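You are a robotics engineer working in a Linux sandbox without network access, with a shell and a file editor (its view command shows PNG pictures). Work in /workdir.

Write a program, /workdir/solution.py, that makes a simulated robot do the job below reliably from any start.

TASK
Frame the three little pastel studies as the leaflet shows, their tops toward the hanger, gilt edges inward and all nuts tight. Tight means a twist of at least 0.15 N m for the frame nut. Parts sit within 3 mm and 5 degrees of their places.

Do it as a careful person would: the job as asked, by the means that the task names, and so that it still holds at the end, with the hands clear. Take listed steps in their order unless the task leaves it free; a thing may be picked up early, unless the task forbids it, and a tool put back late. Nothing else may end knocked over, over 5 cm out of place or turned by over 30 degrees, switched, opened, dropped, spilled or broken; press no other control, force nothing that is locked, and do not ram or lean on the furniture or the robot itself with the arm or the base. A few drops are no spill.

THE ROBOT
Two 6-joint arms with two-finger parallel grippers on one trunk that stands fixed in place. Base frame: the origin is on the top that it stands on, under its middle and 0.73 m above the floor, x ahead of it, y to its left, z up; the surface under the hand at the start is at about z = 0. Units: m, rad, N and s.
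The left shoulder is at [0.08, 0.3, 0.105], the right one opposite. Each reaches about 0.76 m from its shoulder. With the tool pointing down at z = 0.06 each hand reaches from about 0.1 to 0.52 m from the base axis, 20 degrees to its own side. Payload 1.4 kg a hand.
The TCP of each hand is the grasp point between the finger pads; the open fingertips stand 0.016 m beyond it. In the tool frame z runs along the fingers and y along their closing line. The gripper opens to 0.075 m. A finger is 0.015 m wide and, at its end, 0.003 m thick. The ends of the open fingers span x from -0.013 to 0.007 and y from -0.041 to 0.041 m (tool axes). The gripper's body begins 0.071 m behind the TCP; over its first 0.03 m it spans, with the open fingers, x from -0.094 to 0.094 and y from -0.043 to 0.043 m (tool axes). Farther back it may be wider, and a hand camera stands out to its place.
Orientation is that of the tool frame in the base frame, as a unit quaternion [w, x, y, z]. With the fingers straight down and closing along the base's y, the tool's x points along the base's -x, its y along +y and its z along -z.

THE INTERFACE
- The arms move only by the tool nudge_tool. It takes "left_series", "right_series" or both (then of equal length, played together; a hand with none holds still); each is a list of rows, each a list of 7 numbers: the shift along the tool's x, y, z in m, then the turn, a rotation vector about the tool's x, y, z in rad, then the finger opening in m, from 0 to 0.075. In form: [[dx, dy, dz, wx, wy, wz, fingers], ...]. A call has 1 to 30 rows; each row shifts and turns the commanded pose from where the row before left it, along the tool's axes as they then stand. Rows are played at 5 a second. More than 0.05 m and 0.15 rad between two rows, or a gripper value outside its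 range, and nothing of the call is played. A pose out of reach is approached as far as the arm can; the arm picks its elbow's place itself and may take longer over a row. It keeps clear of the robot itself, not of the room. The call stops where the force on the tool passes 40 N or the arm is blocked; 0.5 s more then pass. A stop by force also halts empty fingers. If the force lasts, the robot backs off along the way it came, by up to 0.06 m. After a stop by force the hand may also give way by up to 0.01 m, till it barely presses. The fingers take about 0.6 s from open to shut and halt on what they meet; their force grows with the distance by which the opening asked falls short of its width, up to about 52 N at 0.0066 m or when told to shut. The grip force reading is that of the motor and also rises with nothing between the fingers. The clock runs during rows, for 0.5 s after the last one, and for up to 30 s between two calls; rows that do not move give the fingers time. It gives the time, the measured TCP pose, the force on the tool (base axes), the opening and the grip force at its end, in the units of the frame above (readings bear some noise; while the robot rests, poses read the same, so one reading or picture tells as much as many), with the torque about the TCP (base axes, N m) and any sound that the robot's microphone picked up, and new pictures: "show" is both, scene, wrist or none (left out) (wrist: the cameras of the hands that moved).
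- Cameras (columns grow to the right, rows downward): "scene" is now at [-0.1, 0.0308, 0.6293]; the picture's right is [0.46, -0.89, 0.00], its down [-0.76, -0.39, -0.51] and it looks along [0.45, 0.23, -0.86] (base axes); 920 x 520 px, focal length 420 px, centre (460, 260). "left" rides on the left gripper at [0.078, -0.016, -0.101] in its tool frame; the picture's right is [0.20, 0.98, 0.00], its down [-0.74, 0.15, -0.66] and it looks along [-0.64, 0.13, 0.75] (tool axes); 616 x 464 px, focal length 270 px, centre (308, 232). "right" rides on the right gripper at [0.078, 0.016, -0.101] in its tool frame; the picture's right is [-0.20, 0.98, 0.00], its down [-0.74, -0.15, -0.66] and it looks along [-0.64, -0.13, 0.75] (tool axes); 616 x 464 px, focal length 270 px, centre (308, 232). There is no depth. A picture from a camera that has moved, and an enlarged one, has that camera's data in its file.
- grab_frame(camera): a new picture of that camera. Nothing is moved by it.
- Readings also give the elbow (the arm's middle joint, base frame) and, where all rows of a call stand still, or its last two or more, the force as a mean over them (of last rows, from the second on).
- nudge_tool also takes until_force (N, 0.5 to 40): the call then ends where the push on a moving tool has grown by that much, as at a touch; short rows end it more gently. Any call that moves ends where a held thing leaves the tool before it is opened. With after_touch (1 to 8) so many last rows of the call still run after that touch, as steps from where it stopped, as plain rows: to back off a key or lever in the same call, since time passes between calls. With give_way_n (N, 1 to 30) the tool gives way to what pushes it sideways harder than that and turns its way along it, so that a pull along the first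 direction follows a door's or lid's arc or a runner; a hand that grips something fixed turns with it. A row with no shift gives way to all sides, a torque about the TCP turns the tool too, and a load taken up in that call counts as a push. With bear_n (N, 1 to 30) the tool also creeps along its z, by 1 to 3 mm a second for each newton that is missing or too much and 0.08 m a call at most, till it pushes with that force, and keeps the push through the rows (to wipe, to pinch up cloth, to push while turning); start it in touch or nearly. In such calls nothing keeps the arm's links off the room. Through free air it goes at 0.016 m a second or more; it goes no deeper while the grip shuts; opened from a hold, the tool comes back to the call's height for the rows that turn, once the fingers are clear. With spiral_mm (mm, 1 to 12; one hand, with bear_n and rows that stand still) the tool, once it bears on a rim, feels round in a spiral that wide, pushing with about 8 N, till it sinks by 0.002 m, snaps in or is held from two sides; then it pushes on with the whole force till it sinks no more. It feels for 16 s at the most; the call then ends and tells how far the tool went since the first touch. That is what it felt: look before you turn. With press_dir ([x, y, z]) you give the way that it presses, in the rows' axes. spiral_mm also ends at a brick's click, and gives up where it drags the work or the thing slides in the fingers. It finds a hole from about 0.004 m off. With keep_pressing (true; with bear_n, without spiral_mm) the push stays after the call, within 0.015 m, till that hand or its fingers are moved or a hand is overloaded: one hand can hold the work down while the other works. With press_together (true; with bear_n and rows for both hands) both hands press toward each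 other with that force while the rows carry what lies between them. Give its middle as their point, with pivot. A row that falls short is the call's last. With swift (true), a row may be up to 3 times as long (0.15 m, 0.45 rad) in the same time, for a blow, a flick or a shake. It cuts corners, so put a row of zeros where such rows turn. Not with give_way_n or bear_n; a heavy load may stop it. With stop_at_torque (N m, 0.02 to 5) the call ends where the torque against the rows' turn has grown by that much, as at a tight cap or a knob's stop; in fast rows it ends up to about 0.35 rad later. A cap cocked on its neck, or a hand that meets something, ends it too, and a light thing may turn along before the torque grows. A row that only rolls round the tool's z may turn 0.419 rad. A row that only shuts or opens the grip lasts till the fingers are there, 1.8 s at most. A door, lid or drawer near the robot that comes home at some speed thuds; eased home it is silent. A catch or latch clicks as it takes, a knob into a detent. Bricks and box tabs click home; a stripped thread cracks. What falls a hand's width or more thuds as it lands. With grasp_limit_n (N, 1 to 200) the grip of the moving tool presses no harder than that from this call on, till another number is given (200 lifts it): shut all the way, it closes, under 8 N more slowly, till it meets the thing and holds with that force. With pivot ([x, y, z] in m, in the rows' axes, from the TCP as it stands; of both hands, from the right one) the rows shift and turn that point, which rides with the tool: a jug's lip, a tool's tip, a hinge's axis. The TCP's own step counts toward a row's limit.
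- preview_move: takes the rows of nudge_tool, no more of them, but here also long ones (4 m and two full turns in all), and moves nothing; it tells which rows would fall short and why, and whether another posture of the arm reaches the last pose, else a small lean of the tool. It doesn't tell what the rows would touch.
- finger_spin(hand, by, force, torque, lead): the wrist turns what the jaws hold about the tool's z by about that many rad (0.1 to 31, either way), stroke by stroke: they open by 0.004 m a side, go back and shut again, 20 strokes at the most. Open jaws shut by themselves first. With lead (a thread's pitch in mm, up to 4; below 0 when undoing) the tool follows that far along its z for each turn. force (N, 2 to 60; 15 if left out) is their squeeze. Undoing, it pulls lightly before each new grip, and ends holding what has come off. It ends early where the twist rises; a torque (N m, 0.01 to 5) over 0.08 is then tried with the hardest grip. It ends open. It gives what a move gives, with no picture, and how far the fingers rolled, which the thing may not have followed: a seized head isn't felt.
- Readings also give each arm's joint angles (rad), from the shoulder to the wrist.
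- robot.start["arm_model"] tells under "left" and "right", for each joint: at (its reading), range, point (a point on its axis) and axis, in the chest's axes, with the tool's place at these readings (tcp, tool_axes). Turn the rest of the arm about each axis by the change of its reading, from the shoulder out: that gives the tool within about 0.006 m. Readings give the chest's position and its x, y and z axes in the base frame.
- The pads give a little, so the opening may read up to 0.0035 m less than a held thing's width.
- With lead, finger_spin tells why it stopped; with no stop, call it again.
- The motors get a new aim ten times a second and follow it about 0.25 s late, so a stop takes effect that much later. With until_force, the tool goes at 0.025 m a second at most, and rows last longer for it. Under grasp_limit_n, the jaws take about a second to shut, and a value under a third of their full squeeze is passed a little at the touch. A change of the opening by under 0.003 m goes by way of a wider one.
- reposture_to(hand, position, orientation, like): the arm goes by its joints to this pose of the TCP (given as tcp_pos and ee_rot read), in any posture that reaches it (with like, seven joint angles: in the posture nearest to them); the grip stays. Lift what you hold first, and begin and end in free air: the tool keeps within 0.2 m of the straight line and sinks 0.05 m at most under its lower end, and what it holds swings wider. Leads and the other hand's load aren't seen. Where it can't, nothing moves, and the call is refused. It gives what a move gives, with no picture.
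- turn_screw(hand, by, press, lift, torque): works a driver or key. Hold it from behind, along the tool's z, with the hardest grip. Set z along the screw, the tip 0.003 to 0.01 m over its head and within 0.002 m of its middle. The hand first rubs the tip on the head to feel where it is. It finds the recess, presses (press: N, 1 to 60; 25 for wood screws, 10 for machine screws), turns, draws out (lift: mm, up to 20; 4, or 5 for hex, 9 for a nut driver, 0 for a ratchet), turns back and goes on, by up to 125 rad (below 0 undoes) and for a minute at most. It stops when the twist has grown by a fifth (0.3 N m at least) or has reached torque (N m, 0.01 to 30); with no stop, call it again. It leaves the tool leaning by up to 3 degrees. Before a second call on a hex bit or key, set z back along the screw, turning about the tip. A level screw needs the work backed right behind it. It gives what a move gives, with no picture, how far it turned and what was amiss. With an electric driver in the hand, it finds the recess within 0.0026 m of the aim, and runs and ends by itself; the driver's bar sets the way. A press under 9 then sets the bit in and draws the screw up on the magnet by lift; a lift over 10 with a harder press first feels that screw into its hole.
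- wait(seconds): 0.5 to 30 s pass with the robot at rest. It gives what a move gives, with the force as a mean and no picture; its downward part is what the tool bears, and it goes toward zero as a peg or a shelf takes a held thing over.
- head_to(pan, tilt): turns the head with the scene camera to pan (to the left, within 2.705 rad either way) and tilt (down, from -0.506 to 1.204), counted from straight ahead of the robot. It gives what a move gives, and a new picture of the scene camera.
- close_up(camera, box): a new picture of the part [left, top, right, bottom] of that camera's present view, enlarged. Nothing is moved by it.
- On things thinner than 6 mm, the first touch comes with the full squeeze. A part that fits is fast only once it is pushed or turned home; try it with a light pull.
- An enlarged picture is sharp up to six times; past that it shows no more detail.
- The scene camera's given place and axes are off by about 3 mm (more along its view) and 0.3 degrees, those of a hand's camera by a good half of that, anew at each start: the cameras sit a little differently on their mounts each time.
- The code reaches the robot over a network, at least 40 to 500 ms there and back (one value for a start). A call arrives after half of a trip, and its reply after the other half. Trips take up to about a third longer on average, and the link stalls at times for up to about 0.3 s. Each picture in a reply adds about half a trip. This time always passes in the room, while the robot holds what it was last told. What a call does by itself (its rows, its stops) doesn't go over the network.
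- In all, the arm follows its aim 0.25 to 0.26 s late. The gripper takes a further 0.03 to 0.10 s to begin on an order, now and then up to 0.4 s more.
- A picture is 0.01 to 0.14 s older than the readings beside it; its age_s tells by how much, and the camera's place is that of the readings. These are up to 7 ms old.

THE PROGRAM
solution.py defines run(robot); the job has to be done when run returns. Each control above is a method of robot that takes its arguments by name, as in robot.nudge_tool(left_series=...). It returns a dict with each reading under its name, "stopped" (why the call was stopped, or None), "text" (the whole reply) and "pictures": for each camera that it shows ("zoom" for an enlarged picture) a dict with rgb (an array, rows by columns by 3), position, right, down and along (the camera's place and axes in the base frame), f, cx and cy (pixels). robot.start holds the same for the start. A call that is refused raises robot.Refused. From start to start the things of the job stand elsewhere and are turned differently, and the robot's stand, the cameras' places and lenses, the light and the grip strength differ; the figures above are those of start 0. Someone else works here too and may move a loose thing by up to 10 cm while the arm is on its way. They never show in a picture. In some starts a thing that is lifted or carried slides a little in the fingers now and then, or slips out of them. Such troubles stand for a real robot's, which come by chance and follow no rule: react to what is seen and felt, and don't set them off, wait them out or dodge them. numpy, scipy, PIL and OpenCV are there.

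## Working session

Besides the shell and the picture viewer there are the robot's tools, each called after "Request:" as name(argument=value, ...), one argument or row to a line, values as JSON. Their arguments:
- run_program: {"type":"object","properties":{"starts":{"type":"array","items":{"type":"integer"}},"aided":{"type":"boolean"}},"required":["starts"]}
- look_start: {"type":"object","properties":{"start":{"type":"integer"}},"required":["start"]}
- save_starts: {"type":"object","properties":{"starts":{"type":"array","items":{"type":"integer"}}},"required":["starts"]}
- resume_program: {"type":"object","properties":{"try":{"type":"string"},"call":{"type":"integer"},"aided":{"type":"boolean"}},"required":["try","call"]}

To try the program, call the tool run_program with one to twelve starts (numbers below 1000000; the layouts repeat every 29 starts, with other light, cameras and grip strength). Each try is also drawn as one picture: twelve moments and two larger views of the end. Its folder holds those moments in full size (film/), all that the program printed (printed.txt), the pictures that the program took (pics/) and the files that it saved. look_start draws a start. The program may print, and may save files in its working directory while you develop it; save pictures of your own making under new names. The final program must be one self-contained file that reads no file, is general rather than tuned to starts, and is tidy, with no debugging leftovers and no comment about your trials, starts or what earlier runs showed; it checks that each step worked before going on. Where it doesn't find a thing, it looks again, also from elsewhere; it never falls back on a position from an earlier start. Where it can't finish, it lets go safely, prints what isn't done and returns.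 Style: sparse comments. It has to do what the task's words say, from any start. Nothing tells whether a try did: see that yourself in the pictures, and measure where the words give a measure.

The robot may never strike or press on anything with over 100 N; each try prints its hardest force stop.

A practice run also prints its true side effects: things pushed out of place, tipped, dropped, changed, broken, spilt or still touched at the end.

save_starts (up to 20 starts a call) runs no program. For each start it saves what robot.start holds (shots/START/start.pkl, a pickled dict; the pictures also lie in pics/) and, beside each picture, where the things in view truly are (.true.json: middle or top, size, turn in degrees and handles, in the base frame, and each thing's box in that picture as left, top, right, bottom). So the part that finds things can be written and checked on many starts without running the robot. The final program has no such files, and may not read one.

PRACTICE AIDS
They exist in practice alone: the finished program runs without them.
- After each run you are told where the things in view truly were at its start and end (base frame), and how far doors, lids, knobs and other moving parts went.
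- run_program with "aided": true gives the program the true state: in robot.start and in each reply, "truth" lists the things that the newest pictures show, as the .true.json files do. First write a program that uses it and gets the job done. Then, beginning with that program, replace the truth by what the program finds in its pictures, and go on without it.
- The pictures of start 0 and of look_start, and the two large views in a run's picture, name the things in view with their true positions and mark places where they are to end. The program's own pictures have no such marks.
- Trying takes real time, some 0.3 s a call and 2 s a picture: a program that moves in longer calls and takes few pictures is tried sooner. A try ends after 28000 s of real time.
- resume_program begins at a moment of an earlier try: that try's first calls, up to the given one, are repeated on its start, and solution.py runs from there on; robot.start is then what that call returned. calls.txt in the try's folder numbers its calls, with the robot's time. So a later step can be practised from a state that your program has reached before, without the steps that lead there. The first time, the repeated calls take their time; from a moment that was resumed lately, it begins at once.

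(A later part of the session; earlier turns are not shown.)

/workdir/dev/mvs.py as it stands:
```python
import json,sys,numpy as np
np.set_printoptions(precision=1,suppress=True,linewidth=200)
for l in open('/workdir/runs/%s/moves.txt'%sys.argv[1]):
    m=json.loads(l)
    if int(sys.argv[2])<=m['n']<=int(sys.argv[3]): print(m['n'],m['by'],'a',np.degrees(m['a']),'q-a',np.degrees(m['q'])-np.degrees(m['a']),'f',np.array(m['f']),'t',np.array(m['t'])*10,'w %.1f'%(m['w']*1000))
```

```bash
cd /workdir; cat /tmp/tfs.txt | tail -40; wc -l src/*; ps aux | grep python | head
```

```text
051_start3 [] ['766 40 0.63 | 758 290 0.48'] worst short moulding 0.90
051_start59 [] ['754 50 0.66 | 753 300 0.53'] worst short moulding 0.89
051_start60 [] ['765 43 0.66 | 756 293 0.51'] worst short moulding 0.90
   104 src/a_geom.py
   237 src/b_shapes.py
   223 src/c_fit.py
    89 src/d_arm.py
    72 src/e_room.py
   191 src/f_find.py
   177 src/g_hand.py
   224 src/h_bench.py
   446 src/i_plan.py
   526 src/j_job.py
  2289 total
agent    15295  0.0  0.0   4320  2676 ?        S    01:54   0:00 grep python
```

```bash
cd /workdir; cat src/g_hand.py
```

```text
# ---------------------------------------------------------------- knowing and moving the hand

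class Trouble(Exception):
    pass


def gaps(A, B):
    """gap for arrays of poses that differ little."""
    R = B[..., :3, :3] @ np.swapaxes(A[..., :3, :3], -1, -2)
    skew = (R - np.swapaxes(R, -1, -2))[..., [2, 0, 1], [1, 2, 0]] / 2
    return np.concatenate([B[..., :3, 3] - A[..., :3, 3], skew], -1)


class Calibration:
    """Learns where the hand truly is from its camera: joint offsets, a shift, and the camera's seat."""
    SIGMA = np.r_[np.array([1, 1.5, 1.5, 3.5, 3, 3]) * DEG, [20 * MM] * 3, [1.5 * MM] * 3, [0.2 * DEG] * 3]
    PLAY = np.array([0.3, 0.6, 1.3, 0.9, 0.5, 0.7]) * DEG

    def __init__(self, chain, q):
        self.chain, self.x = chain, np.zeros(15)
        self.looks, self.miss, self.shunned = [], np.zeros(6), []
        self.learn(q, chain.pose(q), loose(2.5 * MM, 30 * DEG))

    def model(self, x, q):
        M = self.chain.pose(q + x[:6])
        M[..., :3, 3] += x[6:9]
        return M @ frame(turn(x[12:]), x[9:12])

    def slopes(self, q):
        M = self.model(self.x, q)
        return np.stack([gaps(M, self.model(self.x + step, q)) for step in np.eye(15) * 1e-5], -1) / 1e-5

    def learn(self, q, pose, cov):
        self.looks.append((q, pose, np.linalg.inv(cov + loose(0.6 * MM, 0.15 * DEG))))
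        qs, poses, weights = (np.array(column) for column in zip(*self.looks))
        crowd = np.exp(-norm(qs[:, None] - qs) ** 2 / 0.01).sum(1)
        for _ in range(4):
            J, miss = self.slopes(qs), gaps(self.model(self.x, qs), poses)
            surprise = np.einsum('ni,nij,nj->n', miss, weights, miss)
            W = weights / (crowd * np.sqrt(1 + surprise / 12))[:, None, None]
            self.cov = np.linalg.inv(np.einsum('nia,nij,njb->ab', J, W, J, optimize=True) + np.diag(self.SIGMA ** -2))
            self.x = self.x + self.cov @ (np.einsum('nia,nij,nj->a', J, W, miss, optimize=True) - self.x / self.SIGMA ** 2)
        self.miss = gap(self.model(self.x, q), pose)
        self.miss *= min(1, 6 * MM / max(norm(self.miss[:3]), 1e-9))

    def near_miss(self, q):
        """What the model missed at the last look, as far as it still holds at q."""
        return self.miss * np.exp(-norm(q - self.looks[-1][0]) ** 2 / 0.5)

    def pose(self, q):
        return moved(self.model(self.x, q), self.near_miss(q))

    def offsets(self, q):
        """By how much the true joint angles differ from those read."""
        return self.chain.joints(self.model(self.x, q))[0] - q

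    def doubt(self, q):
        J = self.slopes(q)
        return 2 * J @ self.cov @ J.T + J[:, :6] * self.PLAY ** 2 @ J[:, :6].T + loose(1.2 * MM, 0.3 * DEG)

    def solve(self, M):
        M = M @ inv(frame(turn(self.x[12:]), self.x[9:12]))
        M[..., :3, 3] -= self.x[6:9]
        q, stretch = self.chain.joints(M)
        return q - self.x[:6], np.minimum(stretch, self.chain.stretch(q - self.x[:6]))

    def joints(self, M):
        return self.solve(moved(M, -self.near_miss(self.solve(M)[0])))[0]

    def ease(self, M):
        """For poses M: 1 well within reach, 0 at its limit, below 0 beyond."""
        q, stretch = self.solve(M)
        room = np.minimum(self.chain.room(q), self.chain.room(q + self.x[:6]))
        limits = (room - 2.5 * DEG) / (12 * DEG), (stretch - 6 * MM) / (25 * MM), self.self_room(q) / (20 * MM)
        return np.minimum(np.min(limits, 0), 1)

    def self_room(self, q):
        """The hand's room toward the robot itself, less near the postures in which the robot has refused to go on."""
        return self.chain.self_room(q) - 10 * MM - sum(15 * MM * np.exp(-norm(q - bad) ** 2 / 0.3) for bad in self.shunned)


class Hand:
    """The left arm. Its poses are true ones; q are joint angles as the motors read them."""

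    def __init__(self, robot):
        self.robot, self.chain = robot, Chain(robot.start)
        self.note(robot.start)
        self.rebase()
        self.body, self.opening = Body(None, self.command, 'hand'), 75 * MM
        self.calibration = Calibration(self.chain, self.q)
        self.lens = self.find_lens(robot.start['pictures']['left'])

    def find_lens(self, picture):
        """Where the camera truly sits on the hand, as its picture of the open fingers tells."""
        given = inv(self.pose) @ camera_pose(picture)
        seat, outline = Body(None, given), Body(make_finger_outline(), np.eye(4))
        fit([View(picture, seat)], [outline], [], {seat: loose(2.5 * MM, 0.1 * DEG)}, 9 * MM, 1500)
        return seat.pose if outline.support > 0.75 else given

    @property
    def pose(self):
        return self.body.pose

    def note(self, reply):
        read = self.chain.pose(np.array(reply['left_joint angles'])[JOINTS])
        read[:3, 3] = reply['left_tcp_pos']
        self.q = self.chain.joints(read)[0]
        self.width, self.force = reply['left_grip_width'], np.array(reply['left_force'])
        self.torque = np.array(reply['left_ft_torque'])

    def update(self, reply):
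        self.note(reply)
        self.body.pose = self.calibration.pose(self.q)
        return reply

    def play(self, path, opening=None, step=35 * MM, still=0, **options):
        """Commands the joint angles of path one after the other; returns why it stopped, if it did."""
        if opening is not None:
            self.opening = float(np.clip(opening, 0, 75 * MM))
        aims, angle = [self.aim], 0.4 if options.get('swift') else 0.125
        for q, step in zip(path, np.broadcast_to(step, len(path))):
            q = self.chain.within(q)
            line = np.linspace(aims[-1], q, 9)
            d = gaps(self.chain.pose(line[:-1]), self.chain.pose(line[1:]))
            count = int(8 * max(norm(d[:, :3]).max() / step, norm(d[:, 3:]).max() / min(angle, 40 * angle * step))) + 1
            # The joints' offsets follow a change of posture only slowly.
            count = max(count, min(int(np.abs(np.diff(self.calibration.offsets(line), axis=0)).max() * 8 / DEG), 25))
            aims += list(np.linspace(aims[-1], q, count + 1)[1:])
        aims += aims[-1:] * still
        for k in range(1, len(aims), 30):
            rows = []
            for self.aim in aims[k:k + 30]:
                M = inv(self.command) @ self.chain.pose(self.aim)
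                row = np.r_[M[:3, 3], turn_of(M[:3, :3]), self.opening].round(4)
                self.command = self.command @ frame(turn(row[3:6]), row[:3])
                rows.append(row.tolist())
            reply = self.update(self.robot.nudge_tool(left_series=rows, **options))
            if reply['stopped'] or 'out of reach' in reply['text']:
                self.rebase()
                self.calibration.shunned += [self.q] * ("robot's body" in reply['text'])
                return reply['stopped'] or 'out of reach'

    def rebase(self):
        self.aim, self.command, self.trim = self.q, self.chain.pose(self.q), np.zeros(6)

    def must(self, path, opening=None, **options):
        stop = self.play(path, opening, **options)
        if stop:
            raise Trouble(f'the arm stopped: {stop}')

    def go(self, poses, opening=None, **options):
        self.must([self.calibration.joints(M) + self.trim for M in poses], opening, **options)

    def grip(self, opening, **options):
        self.must([], opening, still=1, **options)

    def settle(self, goal, marks, tolerance, rise=0.0, calls=9):
        """Sinks by rise onto goal in short steps, trimming the aim till the points marks (in the hand) are there."""
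        for k in range(calls):
            left = max(rise - (k + 1) * 2 * MM, 0)
            q = self.calibration.joints(raised(goal, left))
            self.must([q + self.trim], step=10 * MM)
            self.trim = np.clip(self.trim + 0.6 * (q - self.q), -3 * DEG, 3 * DEG)
            miss = carry(self.pose, marks) - carry(goal, marks)
            if not left and norm(miss[:, :2]).max() < tolerance and np.abs(miss[:, 2]).max() < tolerance + 1 * MM:
                break
        return norm(miss[:, :2]).max()

    def lumps(self):
        """What of the arm may stand in a camera's way."""
        q = self.q + self.calibration.x[:6]
        centres = self.chain.points(q)
        centres = np.vstack([centres, centres[3] - 0.08 * (spin(2, -q[0]) @ spin(1, q[1:4].sum()))[:, 0]])
        ball = np.vstack([np.eye(3), -np.eye(3), unit(np.array(list(itertools.product(both(1), repeat=3)), float))])
        links = [Solid(np.vstack([a + ra * ball, b + rb * ball])) for a, b, ra, rb in
                 zip(centres, centres[1:], (0.05, 0.065, 0.05, 0.04), (0.065, 0.05, 0.05, 0.04))]
        return [(self.body, fingers(self.width) + [PALM, LENS, STRUT, WRIST], 6 * MM), (Body(None, np.eye(4)), links, 0.01)]
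```

```bash
cd /workdir; cat src/j_job.py
```

```text
# ---------------------------------------------------------------- the job

SLIDE = np.diag([1.5 * MM, 0.4 * MM, 1 * MM, 0.3 * DEG, 4 * DEG, 0.3 * DEG]) ** 2
SAG = np.diag([0, 0, 4 * MM, 0, 0, 0]) ** 2
TWIST, NUT_RUN, PITCH = 0.22, 5 * MM, 0.8 * MM
OUTLOOKS = [(-14, 0.3, 0, 0), (-14, 0.27, -80, 0), (-14, 0.45, 0, 25), (-14, 0.35, 80, 0),
            (-10, 0.55, -10, 38), (-28, 0.5, -28, 32), (-35, 0.4, -35, 15), (-50, 0.28, -50, 0), (-14, 0.36, -90, 0)]
SEARCH = np.array([[x, y, 0] for x, y in ((0, 0), (0, 0), (0, 0), (1, 0), (-1, 0), (0, 1), (0, -1), (0, 0))]) * MM


class Job:
    def __init__(self, robot):
        self.bench = Bench(robot)
        self.hand, self.plan, self.slots = self.bench.hand, Planner(self.bench), make_slots()
        self.hold = self.origin = self.subject = None

    def travel(self, goal, opening=None):
        hand = self.hand
        hand.trim = np.zeros(6)
        wide = hand.width if self.bench.held else max(hand.width, opening or 0)
        path = self.plan.route(hand.calibration.joints(goal), wide)
        steps = [15 * MM] + [(22 if self.bench.held else 35) * MM] * (len(path) - 2) + [10 * MM]
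        hand.must(path, opening, step=steps, still=3)

    def outlook(self, bearing, reach, yaw, pitch):
        """Takes the hand to a spot safely high up and learns the arm's errors from what its camera shows there."""
        hand = self.hand
        spot = hand.chain.foot * [1, 1, 0] + spin(2, bearing * DEG) @ [reach, 0, 0.125]
        hand.must([hand.calibration.joints(frame(spin(2, yaw * DEG) @ spin(1, -pitch * DEG) @ DOWN, spot))], still=3)
        view = self.bench.wrist_view()
        self.bench.look(views=[view])
        return view

    def regroup(self, doubted=None):
        """Takes the arm away and surveys the table; what the head doesn't see is sought with the hand's camera."""
        bench = self.bench
        self.withdraw()
        if doubted in bench.spare() and doubted.local is not None:
            bench.question(doubted)
        missing = bench.survey_again()
        for outlook in OUTLOOKS[::-1]:
            missing = missing and bench.recover([self.outlook(*outlook)], missing)
        if missing:
            raise Trouble('not found: ' + ', '.join(b.name for b in missing))

    def reach_for(self, part, grip, load):
        """Brings the open fingers round part, which rides on load or is it."""
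        bench, hand = self.bench, self.hand
        opening = self.plan.opening_for(bench.relief(part), part.pose @ grip.taken, part.shape)
        if not opening:
            raise Trouble(f'no room for the fingers at the {part.name}')
        self.travel(part.pose @ grip.taken @ BACK_OFF, opening)
        if not bench.study(load, loose(5 * MM, 4 * DEG) if load.askew else lying(2 * MM, 1 * DEG)):
            raise Trouble(f'the {part.name} is not where it was')
        goal = part.pose @ grip.taken
        if part.shape is GLAZING:
            hand.settle(goal @ BACK_OFF, PAD[None], 1.5 * MM, 0, 4)
            hand.go(between(hand.pose, goal), step=8 * MM)
            hand.settle(goal, PAD[None], 1.5 * MM, 0, 3)
        else:
            hand.go(between(hand.pose, raised(goal, 4 * MM)), step=10 * MM)
            hand.settle(goal, PAD[None], 1.2 * MM, 4 * MM, 5)
        log('around', part.name, fd(gap(goal, hand.pose)))
        if part.shape is not GLAZING and (carry(hand.pose, PAD) - carry(goal, PAD))[2] > 4.5 * MM:
            raise Trouble(f'the fingers do not get down round the {part.name}')

    def scoop(self, sheet, grip):
        """Lifts the glazing's edge on the lower finger till it lies along the fingers."""
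        hand = self.hand
        angle = 0.6 * norm(turn_of(grip.taken[:3, :3] @ grip.held[:3, :3].T))
        goal = sheet.pose @ tipped(grip.held, angle, REST.size[1] / 2) @ grip.held
        hand.go(between(hand.pose, raised(goal, 8 * MM)), step=6 * MM)
        hand.settle(goal, PAD[None], 3 * MM, 0, 3)
        log('scooped', fd(gap(goal, hand.pose))); truth('glaz')

    def take(self, part, grip, load=None):
        """Shuts the fingers on part; load is what then comes along."""
        bench, hand, load = self.bench, self.hand, load or part
        self.subject = part
        self.plan.tried.append(part.pose @ grip.taken)
        self.reach_for(part, grip, load)
        if part.shape is GLAZING:
            self.scoop(part, grip)
        hand.grip(0)
        log('grip', part.name, hand.width, fd(gap(part.pose @ grip.held, hand.pose)))
        if abs(hand.width - girth(part.shape) + 1 * MM) > 4 * MM:
            raise Trouble(f'missed the {part.name}')
        bench.held = load
        if part.shape is GLAZING:
            part.pose = hand.pose @ inv(grip.held)
        elif part is load:
            bench.study(part, lying(1.5 * MM, 1 * DEG, 0.2 * MM, 0.1 * DEG))
        self.origin, load.askew = load.pose, False
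        load.attach(hand.body)
        self.hold = load.local

    def let_go(self, part, spare=7 * MM):
        """Opens the fingers and draws them out."""
        bench, hand = self.bench, self.hand
        if bench.held:
            bench.held.attach(None)
            bench.held = None
        hand.grip(girth(part.shape) + spare)
        away = hand.pose @ BACK_OFF
        if part.shape is GLAZING:
            # Sinking on the way out lowers the sheet's edge with the wedge of the lower finger.
            away = raised(swung(away, 3 * DEG * unit(np.cross(UP, away[:3, 2])), away[:3, 3]), -7 * MM)
        hand.go(between(hand.pose, away), step=12 * MM)

    def slide(self, load, part, grip, end):
        """Holds part and leads load over the mat to end."""
        bench, hand = self.bench, self.hand
        self.take(part, grip, load)
        load.attach(None)
        bench.held = None
        hold = inv(part.pose) @ hand.pose
        last = np.inf
        for _ in range(10):
            load.pose = flat(*load.pose[:2, 3], MAT, yaw_of(load.pose))
            left = gap(load.pose, end)
            way = norm(left[:2]) + abs(left[5]) * load.shape.size[0] / 2
            log('sliding', load.name, fmt(load.pose), 'left', fd(left), hand.force, hand.torque, hand.width)
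            if way < (5 if load is bench.back else 12) * MM or way > last - 1 * MM:
                break
            last = way
            leg = moved(load.pose, left * min(1, (0.05 if load is bench.back else 0.15) / way))
            before, grasp = hand.pose, moved(part.pose @ hold, gap(part.pose @ hold, hand.pose) * [1, 1, 0, 0, 0, 1])
            hand.go(between(load.pose, leg) @ inv(load.pose) @ grasp, step=8 * MM)
            load.pose = hand.pose @ inv(before) @ load.pose
            load.pose = flat(*load.pose[:2, 3], MAT, yaw_of(load.pose))
            seen = load.shape is NUT or bench.study(load, lying(3 * MM, 3 * DEG), 1.0)
            if not seen or abs(hand.width - girth(part.shape)) > 5 * MM:
                raise Trouble(f'the {load.name} did not follow')
        self.let_go(part)
        bench.study(load, lying(3 * MM, 1.5 * DEG))

    def rake(self, nut, hook, stroke):
        """Draws a nut over the mat with the shut fingers laid over its far edge."""
        bench, hand, self.subject = self.bench, self.hand, nut
        self.travel(raised(hook, 20 * MM), 0)
        start, offset = nut.pose[:3, 3], hook[:3, 3] - nut.pose[:3, 3]
        for rise in (10 * MM, 0):
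            if not bench.study(nut, lying(2 * MM, 1 * DEG)):
                raise Trouble('the nut is not where it was')
            hook = frame(hook[:3, :3], nut.pose[:3, 3] + offset)
            hand.settle(raised(hook, 5 * MM), PAD[None], 2 * MM, rise, 7)
        log('over nut', fd(gap(hook, hand.pose)), hand.force)
        hand.go([raised(hook, -9 * MM)], step=3 * MM)
        log('on nut', fd(gap(hook, hand.pose)), hand.force)
        before = hand.pose[:3, 3]
        hand.go(raised(between(hook, moved(hook, stroke)), -9 * MM), step=4 * MM)
        log('raked', fd(gap(moved(hook, stroke), hand.pose)), hand.force)
        nut.pose = moved(nut.pose, (hand.pose[:3, 3] - before) * [1, 1, 0])
        hand.trim = np.zeros(6)
        hand.go([raised(hand.pose, 35 * MM)], step=6 * MM, still=2)
        self.regroup(nut)
        if (nut.pose[:3, 3] - start) @ unit(stroke) < 5 * MM:
            raise Trouble('the nut did not follow')

    def set_upright(self, nut):
        """Lays a tumbled nut down again, turned by up to a quarter."""
        way = self.plan.righting(nut)
        if not way:
            way = self.plan.raking(nut)
            if not way:
                raise Trouble('no way to set the nut upright')
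            return self.rake(nut, *way)
        log('PLAN right', fmt(nut.pose), fmt(nut.pose @ way[0].taken), fmt(way[1]), fmt(way[1] @ way[0].taken))
        self.take(nut, way[0])
        self.origin = way[1]
        self.put_back(nut)
        nut.local = None
        self.regroup()

    def inspect(self, slot):
        """Measures the held part against the back with both cameras; the part may have slid in the fingers."""
        bench, part, back = self.bench, self.bench.held, self.bench.back
        spots = np.vstack([carry(part.pose, part.shape.corners), carry(back.pose @ slot.poses[0], part.shape.corners)])
        views = [bench.wrist_view(), bench.zoom(spots)]
        part.local = self.hold
        support, _ = bench.look({back: lying(2 * MM, 0.7 * DEG), part: loose(0.4 * MM, 0.25 * DEG)}, views)
        if support < 0.65:
            raise Trouble('lost sight of the frame')
        if part.support < 0.85:
            kept, agreed, part.local = part.local, part.support, self.hold
            before = views[0].project(carry(part.pose, part.shape.corners))
            bench.refit(part, in_axes(self.hand.pose, SLIDE) + SAG, views, 20 * MM)
            pixels = norm(views[0].project(carry(part.pose, part.shape.corners)) - before).max()
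            log('slip?', fd(gap(self.hold, part.local)), agreed, part.support, pixels)
            if part.support > agreed + 0.05 and pixels > 2.5:
                self.hold = part.local
            else:
                part.local, part.support = kept, agreed
        if part.support < (0.45 if part.shape is NUT else 0.6):
            raise Trouble(f'lost sight of the {part.name} in the hand')

    def hand_for(self, place, height=0.0):
        """The hand's pose that has the held part that high over the pose place on the back."""
        return raised(self.bench.back.pose @ place, height) @ inv(self.bench.held.local)

    def offsets(self, place, height=0.0):
        """How far the held part's marks are from there."""
        part = self.bench.held
        marks = marks_of(part.shape)
        return carry(part.pose, marks) - carry(raised(self.bench.back.pose @ place, height), marks)

    def line_up(self, slot, place, height, tolerance):
        """From a little higher, brings the held part to that height over place."""
        hand, part = self.hand, self.bench.held
        for attempt in range(3):
            hand.settle(self.hand_for(place, height), carry(part.local, marks_of(part.shape)), tolerance,
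                        0 if attempt else 4 * MM, 5)
            before = self.offsets(place, height)
            if attempt and norm(surprise[:, :2]).max() < 1.5 * MM and norm(before[:, :2]).max() < 1.5 * tolerance:
                return
            self.inspect(slot)
            miss = self.offsets(place, height)
            surprise = miss - before
            log('lined up', mm(miss))
            if norm(miss[:, :2]).max() < tolerance and np.abs(miss[:, 2]).max() < 2 * MM:
                return

    def seat_study(self, slot, place):
        bench, hand, part = self.bench, self.hand, self.bench.held
        inward = np.sign(place[:3, 2] * [1, 1, 0])
        start = moved(place, -2 * MM * inward)
        self.line_up(slot, start, slot.entry + 3 * MM, 0.8 * MM)
        hand.go([self.hand_for(start, -1.5 * MM)], step=2 * MM)
        log('down', fd(gap(bench.back.pose @ place, part.pose)), hand.force)
        for push in np.array([[2.5, 3, 0], [4.5, 5, 0], [5, 6.5, 0], [5, 8, 0]]) * MM:
            hand.go([self.hand_for(moved(place, push * inward), -1.5 * MM)], step=1.5 * MM)
            reached = (gap(place, inv(bench.back.pose) @ part.pose)[:3] * inward)[:2]
            log('slid', mm(reached), hand.force)
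            if (reached > [-1.5 * MM, 1 * MM]).all():
                break

    def touch_down(self, slot, place, shift, height, tolerance):
        """Lowers the held part, that far off place, onto its guides; returns how high over their tips it then is."""
        entry, aim = slot.entry, moved(place, shift)
        self.line_up(slot, aim, entry + height, tolerance)
        for depth in (8 * MM, 12 * MM):
            self.hand.go([self.hand_for(aim, entry - depth)], step=2.5 * MM)
            heights = self.offsets(place, entry)[:, 2]
            log('   read', mm(self.offsets(place, entry)))
            if heights.max() < -5 * MM and height < 5 * MM or heights.mean() > -1.5 * MM:
                break
        if slot.shape is NUT and heights.max() > -4 * MM and height < 5 * MM:
            self.shake_down(aim, entry - 7 * MM, entry - 9 * MM, 2.5 * MM)
            log('   swayed', mm(self.offsets(place, entry)))
        self.inspect(slot)
        log('   seen', mm(self.offsets(place, entry)))
        truth(slot.name)
        return self.offsets(place, entry)[:, 2].max()

    def lift_off(self, camera, error):
        """Lifts the held part off a guide's tip, which has told how much farther from camera it is than was thought."""
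        hand, part = self.hand, self.bench.held
        sight = unit(part.pose[:3, 3] - camera[:3, 3])
        part.pose = moved(part.pose, sight / max(-sight[2], 0.4) * error)
        self.hold, hand.trim = part.local, np.zeros(6)
        hand.go([raised(hand.pose, 8 * MM)], step=4 * MM)

    def engage(self, slot, place):
        """Lowers the held part till its holes have taken the guides."""
        bench, hand = self.bench, self.hand
        if slot.shape is NUT:
            # Only the hand's camera sees a nut; set down beside its bore, it feels the height of the stud.
            top = self.touch_down(slot, place, 5 * MM * (inv(bench.back.pose) @ hand.pose)[:3, 1], 8 * MM, 1.5 * MM)
            if top < -8 * MM:
                raise Trouble('the nut is not over its stud')
            self.lift_off(hand.pose @ hand.lens, top)
        for shift in SEARCH:
            top = self.touch_down(slot, place, shift, 3 * MM, (0.8 if slot.shape is NUT else 0.6) * MM)
            if top < -3.3 * MM:
                return
            self.lift_off(hand.pose @ hand.lens if slot.shape is NUT else bench.head.pose,
                          0.7 * np.clip(top + 0.5 * MM, -3 * MM, 3 * MM))
        raise Trouble(f'the {slot.name} does not go on')

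    def shake_down(self, place, start, end, width):
        """Lowers the held part while swaying it to and fro across its guides."""
        heights = np.maximum(np.linspace(start, 3 * end - 2 * start, len(SWAY)), end)
        self.hand.go([self.hand_for(moved(place, width * way), z) for way, z in zip(SWAY, heights)], step=4 * MM)

    def thread(self, slot, place):
        hand = self.hand
        self.engage(slot, place)
        hand.trim = np.zeros(6)
        if slot.shape is NUT:
            return
        ledge = slot.ledge
        for width in (2.5, 3.5, 2.5, 4.5) if ledge > 12 * MM else ():
            hand.settle(self.hand_for(place, ledge + 3 * MM), PAD[None], 1 * MM, 0, 2)
            self.shake_down(place, ledge + 2 * MM, ledge - 7 * MM, width * MM)
            log('   ledge read', mm(self.offsets(place, ledge)))
            self.inspect(slot)
            log('   ledge seen', mm(self.offsets(place, ledge)))
            if self.offsets(place, ledge)[:, 2].max() < -2.5 * MM:
                break
        else:
            if ledge > 12 * MM:
                return
        for _ in range(4):
            height = self.offsets(place)[:, 2].mean()
            if height < 1.5 * MM:
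                break
            self.shake_down(place, height, max(height - 14 * MM, -4 * MM), (2.5 if ledge < 12 * MM else 1) * MM)
            log('down', mm(self.offsets(place)), hand.force)

    def check_seat(self, slot, part, nominal):
        """Measures a part that was let go on its guides; returns how far its marks are from their places."""
        bench, marks = self.bench, marks_of(part.shape)
        part.attach(bench.back)
        guesses, part.local = [part.local], nominal
        views = [bench.wrist_view(), bench.zoom(carry(bench.back.pose, BACK.corners))]
        bench.look({bench.back: lying(2 * MM, 1 * DEG), part: loose(0.7 * MM, 0.3 * DEG)}, views)
        best = part.support + 0.03 * (part.shape is not STUDY), part.local
        if part.shape is STUDY:
            guesses, doubt = [nominal], loose(1.5 * MM, 2 * DEG)
        else:
            guesses += [hanging(nominal, marks, np.array(heights))
                        for heights in itertools.product((0, max(slot.ledge, 4 * MM)), repeat=len(marks))]
            doubt = in_axes(part.pose, np.diag([0.6 * MM, 0.6 * MM, 3 * MM, 1.5 * DEG, 1.5 * DEG, 0.3 * DEG]) ** 2)
        for part.local in guesses:
            bench.refit(part, doubt, views, 6 * MM)
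            log('      guess', mm(carry(part.local, marks)[:, 2] - nominal[2, 3]), '%.2f %d' % (part.support, part.seen))
            if part.support > best[0] or part.shape is STUDY:
                best = part.support, part.local
        part.support, part.local = best
        log('SEATED?', slot.name, mm(carry(part.local, marks) - carry(nominal, marks)), '%.2f %d' % (part.support, part.seen))
        truth(part.name)
        if part.support < 0.6:
            raise Trouble(f'lost sight of the {part.name}')
        return carry(part.local, marks) - carry(nominal, marks)

    def press_home(self, part, hole):
        """Rubs a part to and fro with shut fingers, near a hole that hangs on its guide."""
        bench, hand = self.bench, self.hand
        spot = hole - np.sign(hole) * [min(45 * MM, abs(hole[0])), 0, 0] + part.shape.size * UP
        poke = self.plan.poke(carry(part.pose, spot), part)
        if poke is None:
            raise Trouble(f'no way to press on the {part.name}')
        self.travel(raised(poke, 14 * MM), 0)
        bench.look()
        hand.settle(raised(poke, 3 * MM), PAD[None], 1.5 * MM, 4 * MM, 4)
        strokes = SWAY * [14 * MM, min(14 * MM, part.shape.size[1] / 2), 0] @ part.pose[:3, :3].T
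        hand.go([moved(raised(poke, -7 * MM), stroke) for stroke in strokes], step=5 * MM)
        hand.go([raised(poke, 25 * MM)], step=10 * MM, still=1)

    def place(self, slot, part, grip, place):
        bench, hand = self.bench, self.hand
        self.take(part, grip)
        hand.go([raised(hand.pose, 12 * MM)], step=8 * MM)
        self.travel(self.hand_for(place, slot.entry + (16 if part.shape is NUT else 12) * MM))
        if part.shape is GLAZING:
            bench.study(part, loose(3 * MM, 1.2 * DEG))
            self.hold = part.local
        self.inspect(slot)
        (self.seat_study if part.shape is STUDY else self.thread)(slot, place)
        self.let_go(part)
        nominal = min(slot.poses, key=lambda M: norm(gap(M, place)))
        for _ in range(5):
            miss = self.check_seat(slot, part, nominal)
            if part.shape is STUDY:
                # A study that rests on its pocket's rim is taken up again, if the fingers get at it.
                good = norm(miss).max() < 2.8 * MM or norm(miss.mean(0)) < 3 * MM and not self.plan.placing(slot, part)
            else:
                good = miss[:, 2].max() < (9 if part.shape is NUT else 2.2) * MM and norm(miss[:, :2]).max() < 3.5 * MM
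            if good:
                slot.part, part.seated = part, True
                play = gap(nominal, part.local) * [1, 1, 0, 0, 0, 1] * min(1, 1 * MM / norm(miss[:, :2]).max())
                part.local = raised(moved(nominal, play), NUT_RUN * (part.shape is NUT))
            if good or part.shape in (STUDY, NUT):
                return
            self.press_home(part, part.shape.holes[miss[:, 2].argmax()])

    def tighten(self, slot, way):
        """Turns the nut down stroke by stroke along way, till it holds against TWIST at the very start of one."""
        bench, hand, nut = self.bench, self.hand, slot.part
        self.travel(way[0] @ BACK_OFF, NUT_OPENING)
        first, snug, drift = slot.turns, False, 0.0
        for count in range(60):
            if count % 3 == 0 or drift > 3.5 * MM:
                if not bench.study(bench.back, lying(2 * MM, 1.5 * DEG)):
                    raise Trouble('lost sight of the frame')
                stud = (bench.back.pose @ slot.poses[0])[:2, 3]
                drift, way[:, :2, 3] = norm(stud - way[0, :2, 3]), stud
                hand.go(between(hand.pose, raised(way[0], 2 * MM)), step=10 * MM)
                hand.settle(raised(way[0], 2 * MM), PAD[None], 1.2 * MM, 0, 3)
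                hand.trim = np.zeros(6)
            hand.grip(0)
            if abs(hand.width - girth(NUT) + 1 * MM) > 3.5 * MM:
                if not slot.turns:
                    slot.part, nut.seated, self.subject = None, False, nut
                raise Trouble('missed the nut on its stud')
            free = not snug and slot.turns < 5
            stop = hand.play([hand.calibration.joints(M) for M in (way[:0:-2][::-1] if free else way[1:])],
                             step=(8 if snug else 35) * MM, stop_at_torque=TWIST, swift=free)
            reached = int(np.argmin([norm(gap(M, hand.pose)[3:]) for M in way]))
            log('stroke', count, reached, stop, hand.torque, hand.force, fd(gap(way[reached], hand.pose)), fmt(bench.back.pose))
            hand.grip(NUT_OPENING)
            if stop and 'torque' not in stop:
                raise Trouble(f'the arm stopped: {stop}')
            slot.turns += (STROKE[0] - STROKE[reached]) / (2 * np.pi)
            nut.local = raised(slot.poses[0], max(NUT_RUN - slot.turns * PITCH, 0))
            slot.tight, snug = bool(stop) and snug and reached < 4, bool(stop)
            if slot.tight or slot.turns > first + 12:
                break
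            hand.go(raised(way[:reached + 1:3][::-1], 2 * MM), still=1, swift=True)
        hand.go(between(hand.pose, hand.pose @ BACK_OFF), step=12 * MM)
        if slot.tight and slot.turns * PITCH < 0.8 * NUT_RUN:
            slot.tight = self.check_seat(slot, nut, slot.poses[0])[0, 2] < 2.5 * MM
        log('TIGHT', slot.tight, slot.turns)
        if not slot.tight:
            raise Trouble('the nut does not get tight')
        nut.local = slot.poses[0]

    def fetch(self, slots, anyway=False):
        """Brings nearer a part for one of the slots that is hard to take up; tells whether it did."""
        bench, plan = self.bench, self.plan
        distance = lambda part: norm(part.pose[:3, 3] - self.hand.chain.foot)
        for part in sorted(bench.spare(), key=distance):
            mine = [slot for slot in slots if slot.name == part.name]
            if not mine or part.shape is GLAZING or part.parent or not (anyway or awkward(part, plan.takeable(part))):
                continue
            way = plan.fetching(part, mine)
            if way:
                log('PLAN fetch', part.name, fmt(part.pose), fmt(way[2]), fmt(way[1].taken))
                self.slide(part, *way)
                return True
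            way = plan.raking(part) if part.shape is NUT and distance(part) > 0.48 else None
            if way:
                log('PLAN rake', fmt(part.pose), fmt(way[0]), mm(way[1]))
                self.rake(part, *way)
                return True
        return False

    def next_step(self):
        """Fills or tightens one of the slots that are due, or else makes that possible."""
        bench, plan = self.bench, self.plan
        for nut in bench.spare():
            if nut.shape is TUMBLED_NUT:
                return self.set_upright(nut)
        slots = [slot for slot in self.slots if not slot.done]
        due = [slot for slot in slots if slot.stage == slots[0].stage and (slot.shape is not NUT or plan.stroke(slot) is not None)]
        for slot in due:
            if slot.part:
                log('PLAN tighten', fmt(slot.poses[0]), len(plan.stroke(slot)))
                return self.tighten(slot, plan.stroke(slot))
        ways = [(way, slot, part) for slot in due for part in bench.spare() if part.name == slot.name
                for way in [plan.placing(slot, part)] if way]
        best = min(ways, key=lambda w: (w[2].parent is None, w[0][0]), default=None)
        if (not best or best[0][0] > 3) and self.fetch(due):
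            return
        if best:
            (cost, grip, place), slot, part = best
            log('PLAN place', slot.name, cost, fmt(grip.taken), fmt(place))
            return self.place(slot, part, grip, place)
        handles = [b for b in bench.parts if b.seated and b.shape in (LONG_SPACER, LONG_MOULDING, SHORT_MOULDING)]
        way = plan.shifting(slots, handles) if handles else None
        if way:
            log('PLAN shift', fmt(bench.back.pose), fmt(way[2]), way[0].name, fmt(way[0].local), fmt(way[1].taken))
            self.slide(bench.back, *way)
        elif not self.fetch(due, True):
            raise Trouble(f'no way to bring the {slots[0].name} to its place')

    def put_back(self, part):
        """Returns the held part to where it was taken from."""
        hand, goal = self.hand, self.origin @ inv(part.local)
        hand.go([raised(hand.pose, 12 * MM)], step=6 * MM)
        self.travel(raised(goal, 12 * MM))
        hand.settle(goal, PAD[None], 2 * MM, 10 * MM, 7)
        self.let_go(part)

    def withdraw(self):
        """Empties the hand without dropping anything and takes the arm out of the way."""
        bench, hand, part = self.bench, self.hand, self.bench.held
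        hand.trim = np.zeros(6)
        if part and hand.width > 1 * MM:
            with contextlib.suppress(Trouble):
                self.put_back(part)
        if bench.held:
            part.attach(None)
            part.local, bench.held = part.local if hand.width > 1 * MM else None, None
        if hand.opening < 1 * MM < hand.width:
            hand.play([], hand.width + 10 * MM, still=1)
        hand.play([self.plan.lifted(hand.q, hand.pose[2, 3] + 30 * MM)], step=10 * MM)
        hand.play([self.plan.lifted(q, 0.16) for q in (hand.q, bench.parking)], still=3)
        log('parked', (hand.q - hand.aim) / DEG)
        if np.abs(hand.q - hand.aim).max() > 2.5 * DEG:
            hand.rebase()

    def work(self):
        bench, setbacks = self.bench, 0
        bench.first_survey()
        for outlook in OUTLOOKS[:4]:
            self.outlook(*outlook)
        for _ in range(90):
            if all(slot.done for slot in self.slots):
                return
            try:
                if setbacks:
                    self.regroup(self.subject if setbacks > 1 else None)
                elif strays := bench.strays([bench.zoom(bench.corners())]):
                    raise Trouble(f'the {strays[0].name} has moved')
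                self.next_step()
                step_done(self)
                setbacks, self.plan.tried = 0, []
            except Trouble as trouble:
                print('Setback:', trouble)
                setback(self, trouble)
                setbacks += 1
                if setbacks > 6:
                    raise
            self.plan.whim = 0.01 + 0.3 * setbacks


def run(robot):
    job = Job(robot)
    try:
        job.work()
    except (Trouble, robot.Refused) as trouble:
        print('Giving up:', trouble)
    job.withdraw()
    left = [slot.name if slot.part is None else 'tightening a nut' for slot in job.slots if not slot.done]
    print('Not done: ' + ', '.join(left) if left else 'The studies are framed and all four nuts are tight.')
```

```bash
cd /workdir; python3 dev/mvs.py 051_start64 830 890 | cut -c1-220; grep -n parked runs/051_start64/log.txt | cut -c1-200 | tail -20
```

```text
830 go/tighten a [ 52.3 -14.3 125.7  60.5  91.5 100.8] q-a [-0.1  0.2 -0.1 -0.1 -0.3  0.3] f [ 1.7 -2.3  0.1] t [-0.2  0.3  0.1] w 38.0
831 grip/tighten a [ 52.3 -14.3 125.7  60.5  91.5 100.8] q-a [-0.1  0.3 -0.2  0.1 -0.3  0.3] f [ 0.9  0.  -0.1] t [-0.3 -0.4  0.1] w 22.1
832 next_step/work a [ 72.4  -5.3 118.7  58.2  91.2 -47.1] q-a [-0.3  0.6 -1.   0.1 -0.1  0.8] f [ 1.8 -2.5  2.2] t [0.  1.8 0.8] w 22.1
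833 grip/tighten a [ 72.4  -5.3 118.7  58.2  91.2 -47.1] q-a [-0.3  0.4 -0.5  0.  -0.1  0.7] f [ 1.  -0.8 -0.1] t [-0.3 -0.3  0.3] w 38.0
834 go/tighten a [ 52.3 -14.3 125.7  60.5  91.5 100.8] q-a [ 0.   0.1 -0.1 -0.1 -0.2  0.1] f [-0.7 -1.2 -0.4] t [-0.3 -0.3  0. ] w 38.0
837 go/tighten a [ 52.5 -14.1 125.5  60.4  91.4 101. ] q-a [ 0.  -0.  -0.  -0.  -0.1  0.3] f [ 0.8 -1.4  1.4] t [ 0.2  0.2 -0.3] w 38.0
838 settle/tighten a [ 52.5 -14.1 125.5  60.4  91.4 101. ] q-a [ 0.  -0.   0.  -0.  -0.1  0.3] f [ 0.2 -0.8  0.1] t [-0.2 -0.2 -0.4] w 38.0
839 grip/tighten a [ 52.5 -14.1 125.5  60.4  91.4 101. ] q-a [ 0.  -0.1  0.1 -0.2 -0.1  0.3] f [-0.1  0.2  0.1] t [-0.5  0.  -0.2] w 22.3
840 next_step/work a [ 72.4  -4.9 118.3  58.2  91.2 -47.1] q-a [-0.3  0.4 -0.9  0.2 -0.1  1.4] f [-0.6 -3.2  2. ] t [-0.5 -2.8  1.9] w 22.3
841 grip/tighten a [ 72.4  -4.9 118.3  58.2  91.2 -47.1] q-a [-0.2  0.4 -0.8  0.2  0.   1.4] f [ 0.7 -1.   0.9] t [-0.2 -0.3  0.7] w 38.4
842 go/tighten a [ 52.5 -14.1 125.5  60.4  91.4 101. ] q-a [ 0.1  0.1 -0.3 -0.  -0.1  0.6] f [ 0.8 -4.2  0.7] t [ 0.  -0.7  0.7] w 38.4
843 grip/tighten a [ 52.5 -14.1 125.5  60.4  91.4 101. ] q-a [ 0.2  0.1 -0.1  0.1  0.   0.6] f [ 1.5 -2.   0.7] t [ 0.3 -0.1  0. ] w 21.4
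844 next_step/work a [ 52.  -10.1 122.5  59.4  90.6  78.4] q-a [0. 0. 0. 0. 0. 0.] f [ 0.6 -0.9  0.1] t [-0.5 -1.6 -0.7] w 20.7
845 grip/tighten a [ 52.  -10.1 122.5  59.4  90.6  78.4] q-a [ 0.3  0.  -0.1  0.1  0.1  0.4] f [ 1.7 -0.7  0.7] t [ 0.1 -0.1 -0.3] w 37.7
846 go/tighten a [ 52.5 -14.1 125.5  60.4  91.4 101. ] q-a [ 0.2  0.4 -0.4  0.1 -0.1  0.3] f [ 0.4 -0.6  0.1] t [-0.2  0.2  0.4] w 37.7
847 grip/tighten a [ 52.5 -14.1 125.5  60.4  91.4 101. ] q-a [ 0.1  0.  -0.1  0.  -0.1  0.6] f [ 1.1 -1.1  0.6] t [ 1.7  1.1 -0.4] w 22.3
848 next_step/work a [ 52.8 -14.  125.3  60.3  91.2 100.8] q-a [0. 0. 0. 0. 0. 0.] f [ 0.9 -0.2  0.3] t [-0.9 -0.9 -0.7] w 22.3
849 grip/tighten a [ 52.8 -14.  125.3  60.3  91.2 100.8] q-a [-0. -0.  0. -0.  0.  0.] f [ 0.4  0.6 -0.3] t [0.  0.  0.3] w 38.4
850 go/tighten a [ 52.7 -14.5 118.4  67.8  91.2 100.8] q-a [-0.   0.1  0.4 -0.2  0.  -0. ] f [ 0.1  0.4 -2.2] t [-0.6 -0.4 -0.3] w 38.4
853 travel/rake a [ 15.   48.2  66.9  10.5  95.5 -86.5] q-a [-0.1 -0.4  0.1  0.1 -0.  -0. ] f [-0.5 -0.2 -0.1] t [ 0.2  0.4 -0.3] w 0.0
856 settle/rake a [ 15.   49.4  66.9   8.9  95.8 -86.4] q-a [ 0.  -0.5  0.3 -0.2  0.1 -0.1] f [ 4.1 -0.6  1.3] t [ 0.4  1.1 -0.4] w 0.0
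857 settle/rake a [ 14.9  49.9  66.9   8.7  95.8 -86.3] q-a [ 0.  -0.6  0.5 -0.3  0.1 -0.2] f [-4.2  1.2 -0.1] t [-0.5 -0.4 -0.3] w 0.0
858 settle/rake a [ 14.9  50.2  67.    8.4  95.7 -86.2] q-a [ 0.  -0.4  0.5 -0.1  0.2 -0.3] f [-3.8  1.3 -0.1] t [-0.2  0.   0. ] w 0.0
859 settle/rake a [ 14.9  50.3  67.2   8.   95.6 -86.1] q-a [-0.1 -0.4 -0.   0.1 -0.1 -0.2] f [ 0.8 -0.1  1.3] t [0.4 0.5 0.4] w 0.0
860 settle/rake a [ 15.   50.4  67.7   7.5  95.8 -86.1] q-a [ 0.1 -0.5  0.5 -0.4  0.2 -0.3] f [-2.3  0.2  1. ] t [ 0.3  0.6 -1.2] w 0.0
863 settle/rake a [ 15.1  50.4  67.3   8.1  95.5 -86.1] q-a [-0.1 -0.3  0.4 -0.3  0.4 -0.3] f [-3.4  0.8 -0.2] t [ 0.4 -0.3 -0.3] w 0.0
864 settle/rake a [ 15.2  50.3  67.3   8.2  95.4 -86. ] q-a [-0.1 -0.3  0.3 -0.3  0.5 -0.3] f [-2.8  0.9 -0.4] t [ 0.1 -0.4 -0.2] w 0.0
865 go/rake a [ 15.2  51.3  68.8   5.7  95.2 -86.1] q-a [-0.1 -0.4 -0.1  0.3  0.3 -0.3] f [-2.6  1.   0.7] t [0.2 1.  0.2] w 0.0
866 go/rake a [ 16.1  35.9  95.9  -5.9  95.8 -85.5] q-a [-0.3 -0.1 -0.6 -1.8  0.3 -0.6] f [ 9.9 -3.5 -0.2] t [0.2 0.6 0.6] w 0.0
867 go/rake a [ 15.8  32.6  91.8  -1.   96.2 -86.1] q-a [-0.1  0.5  0.2  0.  -0.  -0.1] f [-1.8  1.  -1.4] t [-0.2 -0.6  0.1] w 0.0
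868 regroup/rake a [ 15.7  31.   88.2   5.   96.2 -86.2] q-a [-0.1  0.4  0.7 -0.6 -0.1 -0. ] f [ 0.6  1.1 -2.6] t [-0.2 -0.4 -0.2] w 0.0
869 regroup/rake a [-57.3  27.   63.4  86.   89.7   0.3] q-a [-0.   0.1 -0.3 -4.6  0.3 -0.2] f [-1.5 -2.4 -3.2] t [ 4.7 -2.6  0.2] w 0.0
877 travel/reach_for a [10.9 48.8 50.6 42.7 95.9  7.6] q-a [ 1.   1.  -5.8  7.3 -3.   3.8] f [ 4.4 -1.7  0.9] t [ 0.5  0.6 -0.2] w 42.1
881 go/reach_for a [10.6 56.3 42.  43.4 95.6  7.4] q-a [ 1.3  1.  -6.8  7.5 -3.1  4.3] f [ 7.5 -2.1 -0.2] t [0.  0.7 1.1] w 42.1
882 settle/reach_for a [10.6 56.2 42.6 42.9 95.6  7.4] q-a [ 1.3  1.9 -6.9  8.2 -3.   4.2] f [ 8.2 -1.9  1.3] t [0.2 0.9 0.3] w 42.1
883 settle/reach_for a [ 9.8 54.9 46.2 39.3 97.4  4.9] q-a [ 1.4  0.9 -6.4  7.6 -3.   4.4] f [10.9 -2.6  4.4] t [-0.6  1.   0.2] w 42.1
884 settle/reach_for a [ 9.4 55.1 46.2 39.3 98.1  4.4] q-a [ 1.5  0.8 -5.   7.1 -2.8  4.2] f [17.2 -4.1  2.1] t [-0.5  1.5  0.7] w 42.1
885 settle/reach_for a [ 9.2 55.2 46.2 39.3 98.3  4.4] q-a [ 1.5  0.7 -4.2  6.7 -3.   4.3] f [ 4.8 -1.3  0.6] t [-0.4  0.5 -0.1] w 42.1
886 settle/reach_for a [ 9.1 55.3 46.2 39.3 98.5  4.4] q-a [ 1.4  0.7 -4.   6.3 -3.1  4.1] f [ 4.7 -1.7  0.6] t [ 0.   0.4 -0.2] w 42.1
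887 grip/take a [ 9.1 55.3 46.2 39.3 98.5  4.4] q-a [ 1.4  0.3 -3.8  6.3 -2.7  4.2] f [ 7.9 -1.5  2.1] t [ 0.1  0.3 -0.1] w 0.0
888 regroup/work a [11.1 57.9 33.1 57.1 93.5 11.4] q-a [0. 0. 0. 0. 0. 0.] f [17.7 -4.1  2.7] t [0.5 1.5 0.4] w 0.0
890 regroup/work a [-57.3  27.   63.4  86.   89.7   0.3] q-a [-0.2 -0.4  0.9 -4.3 -0.7 -0.2] f [ 1.7  0.8 -0.9] t [ 3.6 -2.   0.7] w 0.0
1528:parked [-0.0278  0.0592 -0.342  -4.6154  0.2829 -0.2459]
2070:parked [-0.2163 -0.3563  0.8708 -4.2583 -0.7427 -0.2055]
3029:parked [0. 0. 0. 0. 0. 0.]
3818:parked [0. 0. 0. 0. 0. 0.]
4604:parked [0. 0. 0. 0. 0. 0.]
5193:parked [0. 0. 0. 0. 0. 0.]
5963:parked [0. 0. 0. 0. 0. 0.]
6733:parked [0. 0. 0. 0. 0. 0.]
7503:parked [0. 0. 0. 0. 0. 0.]
```

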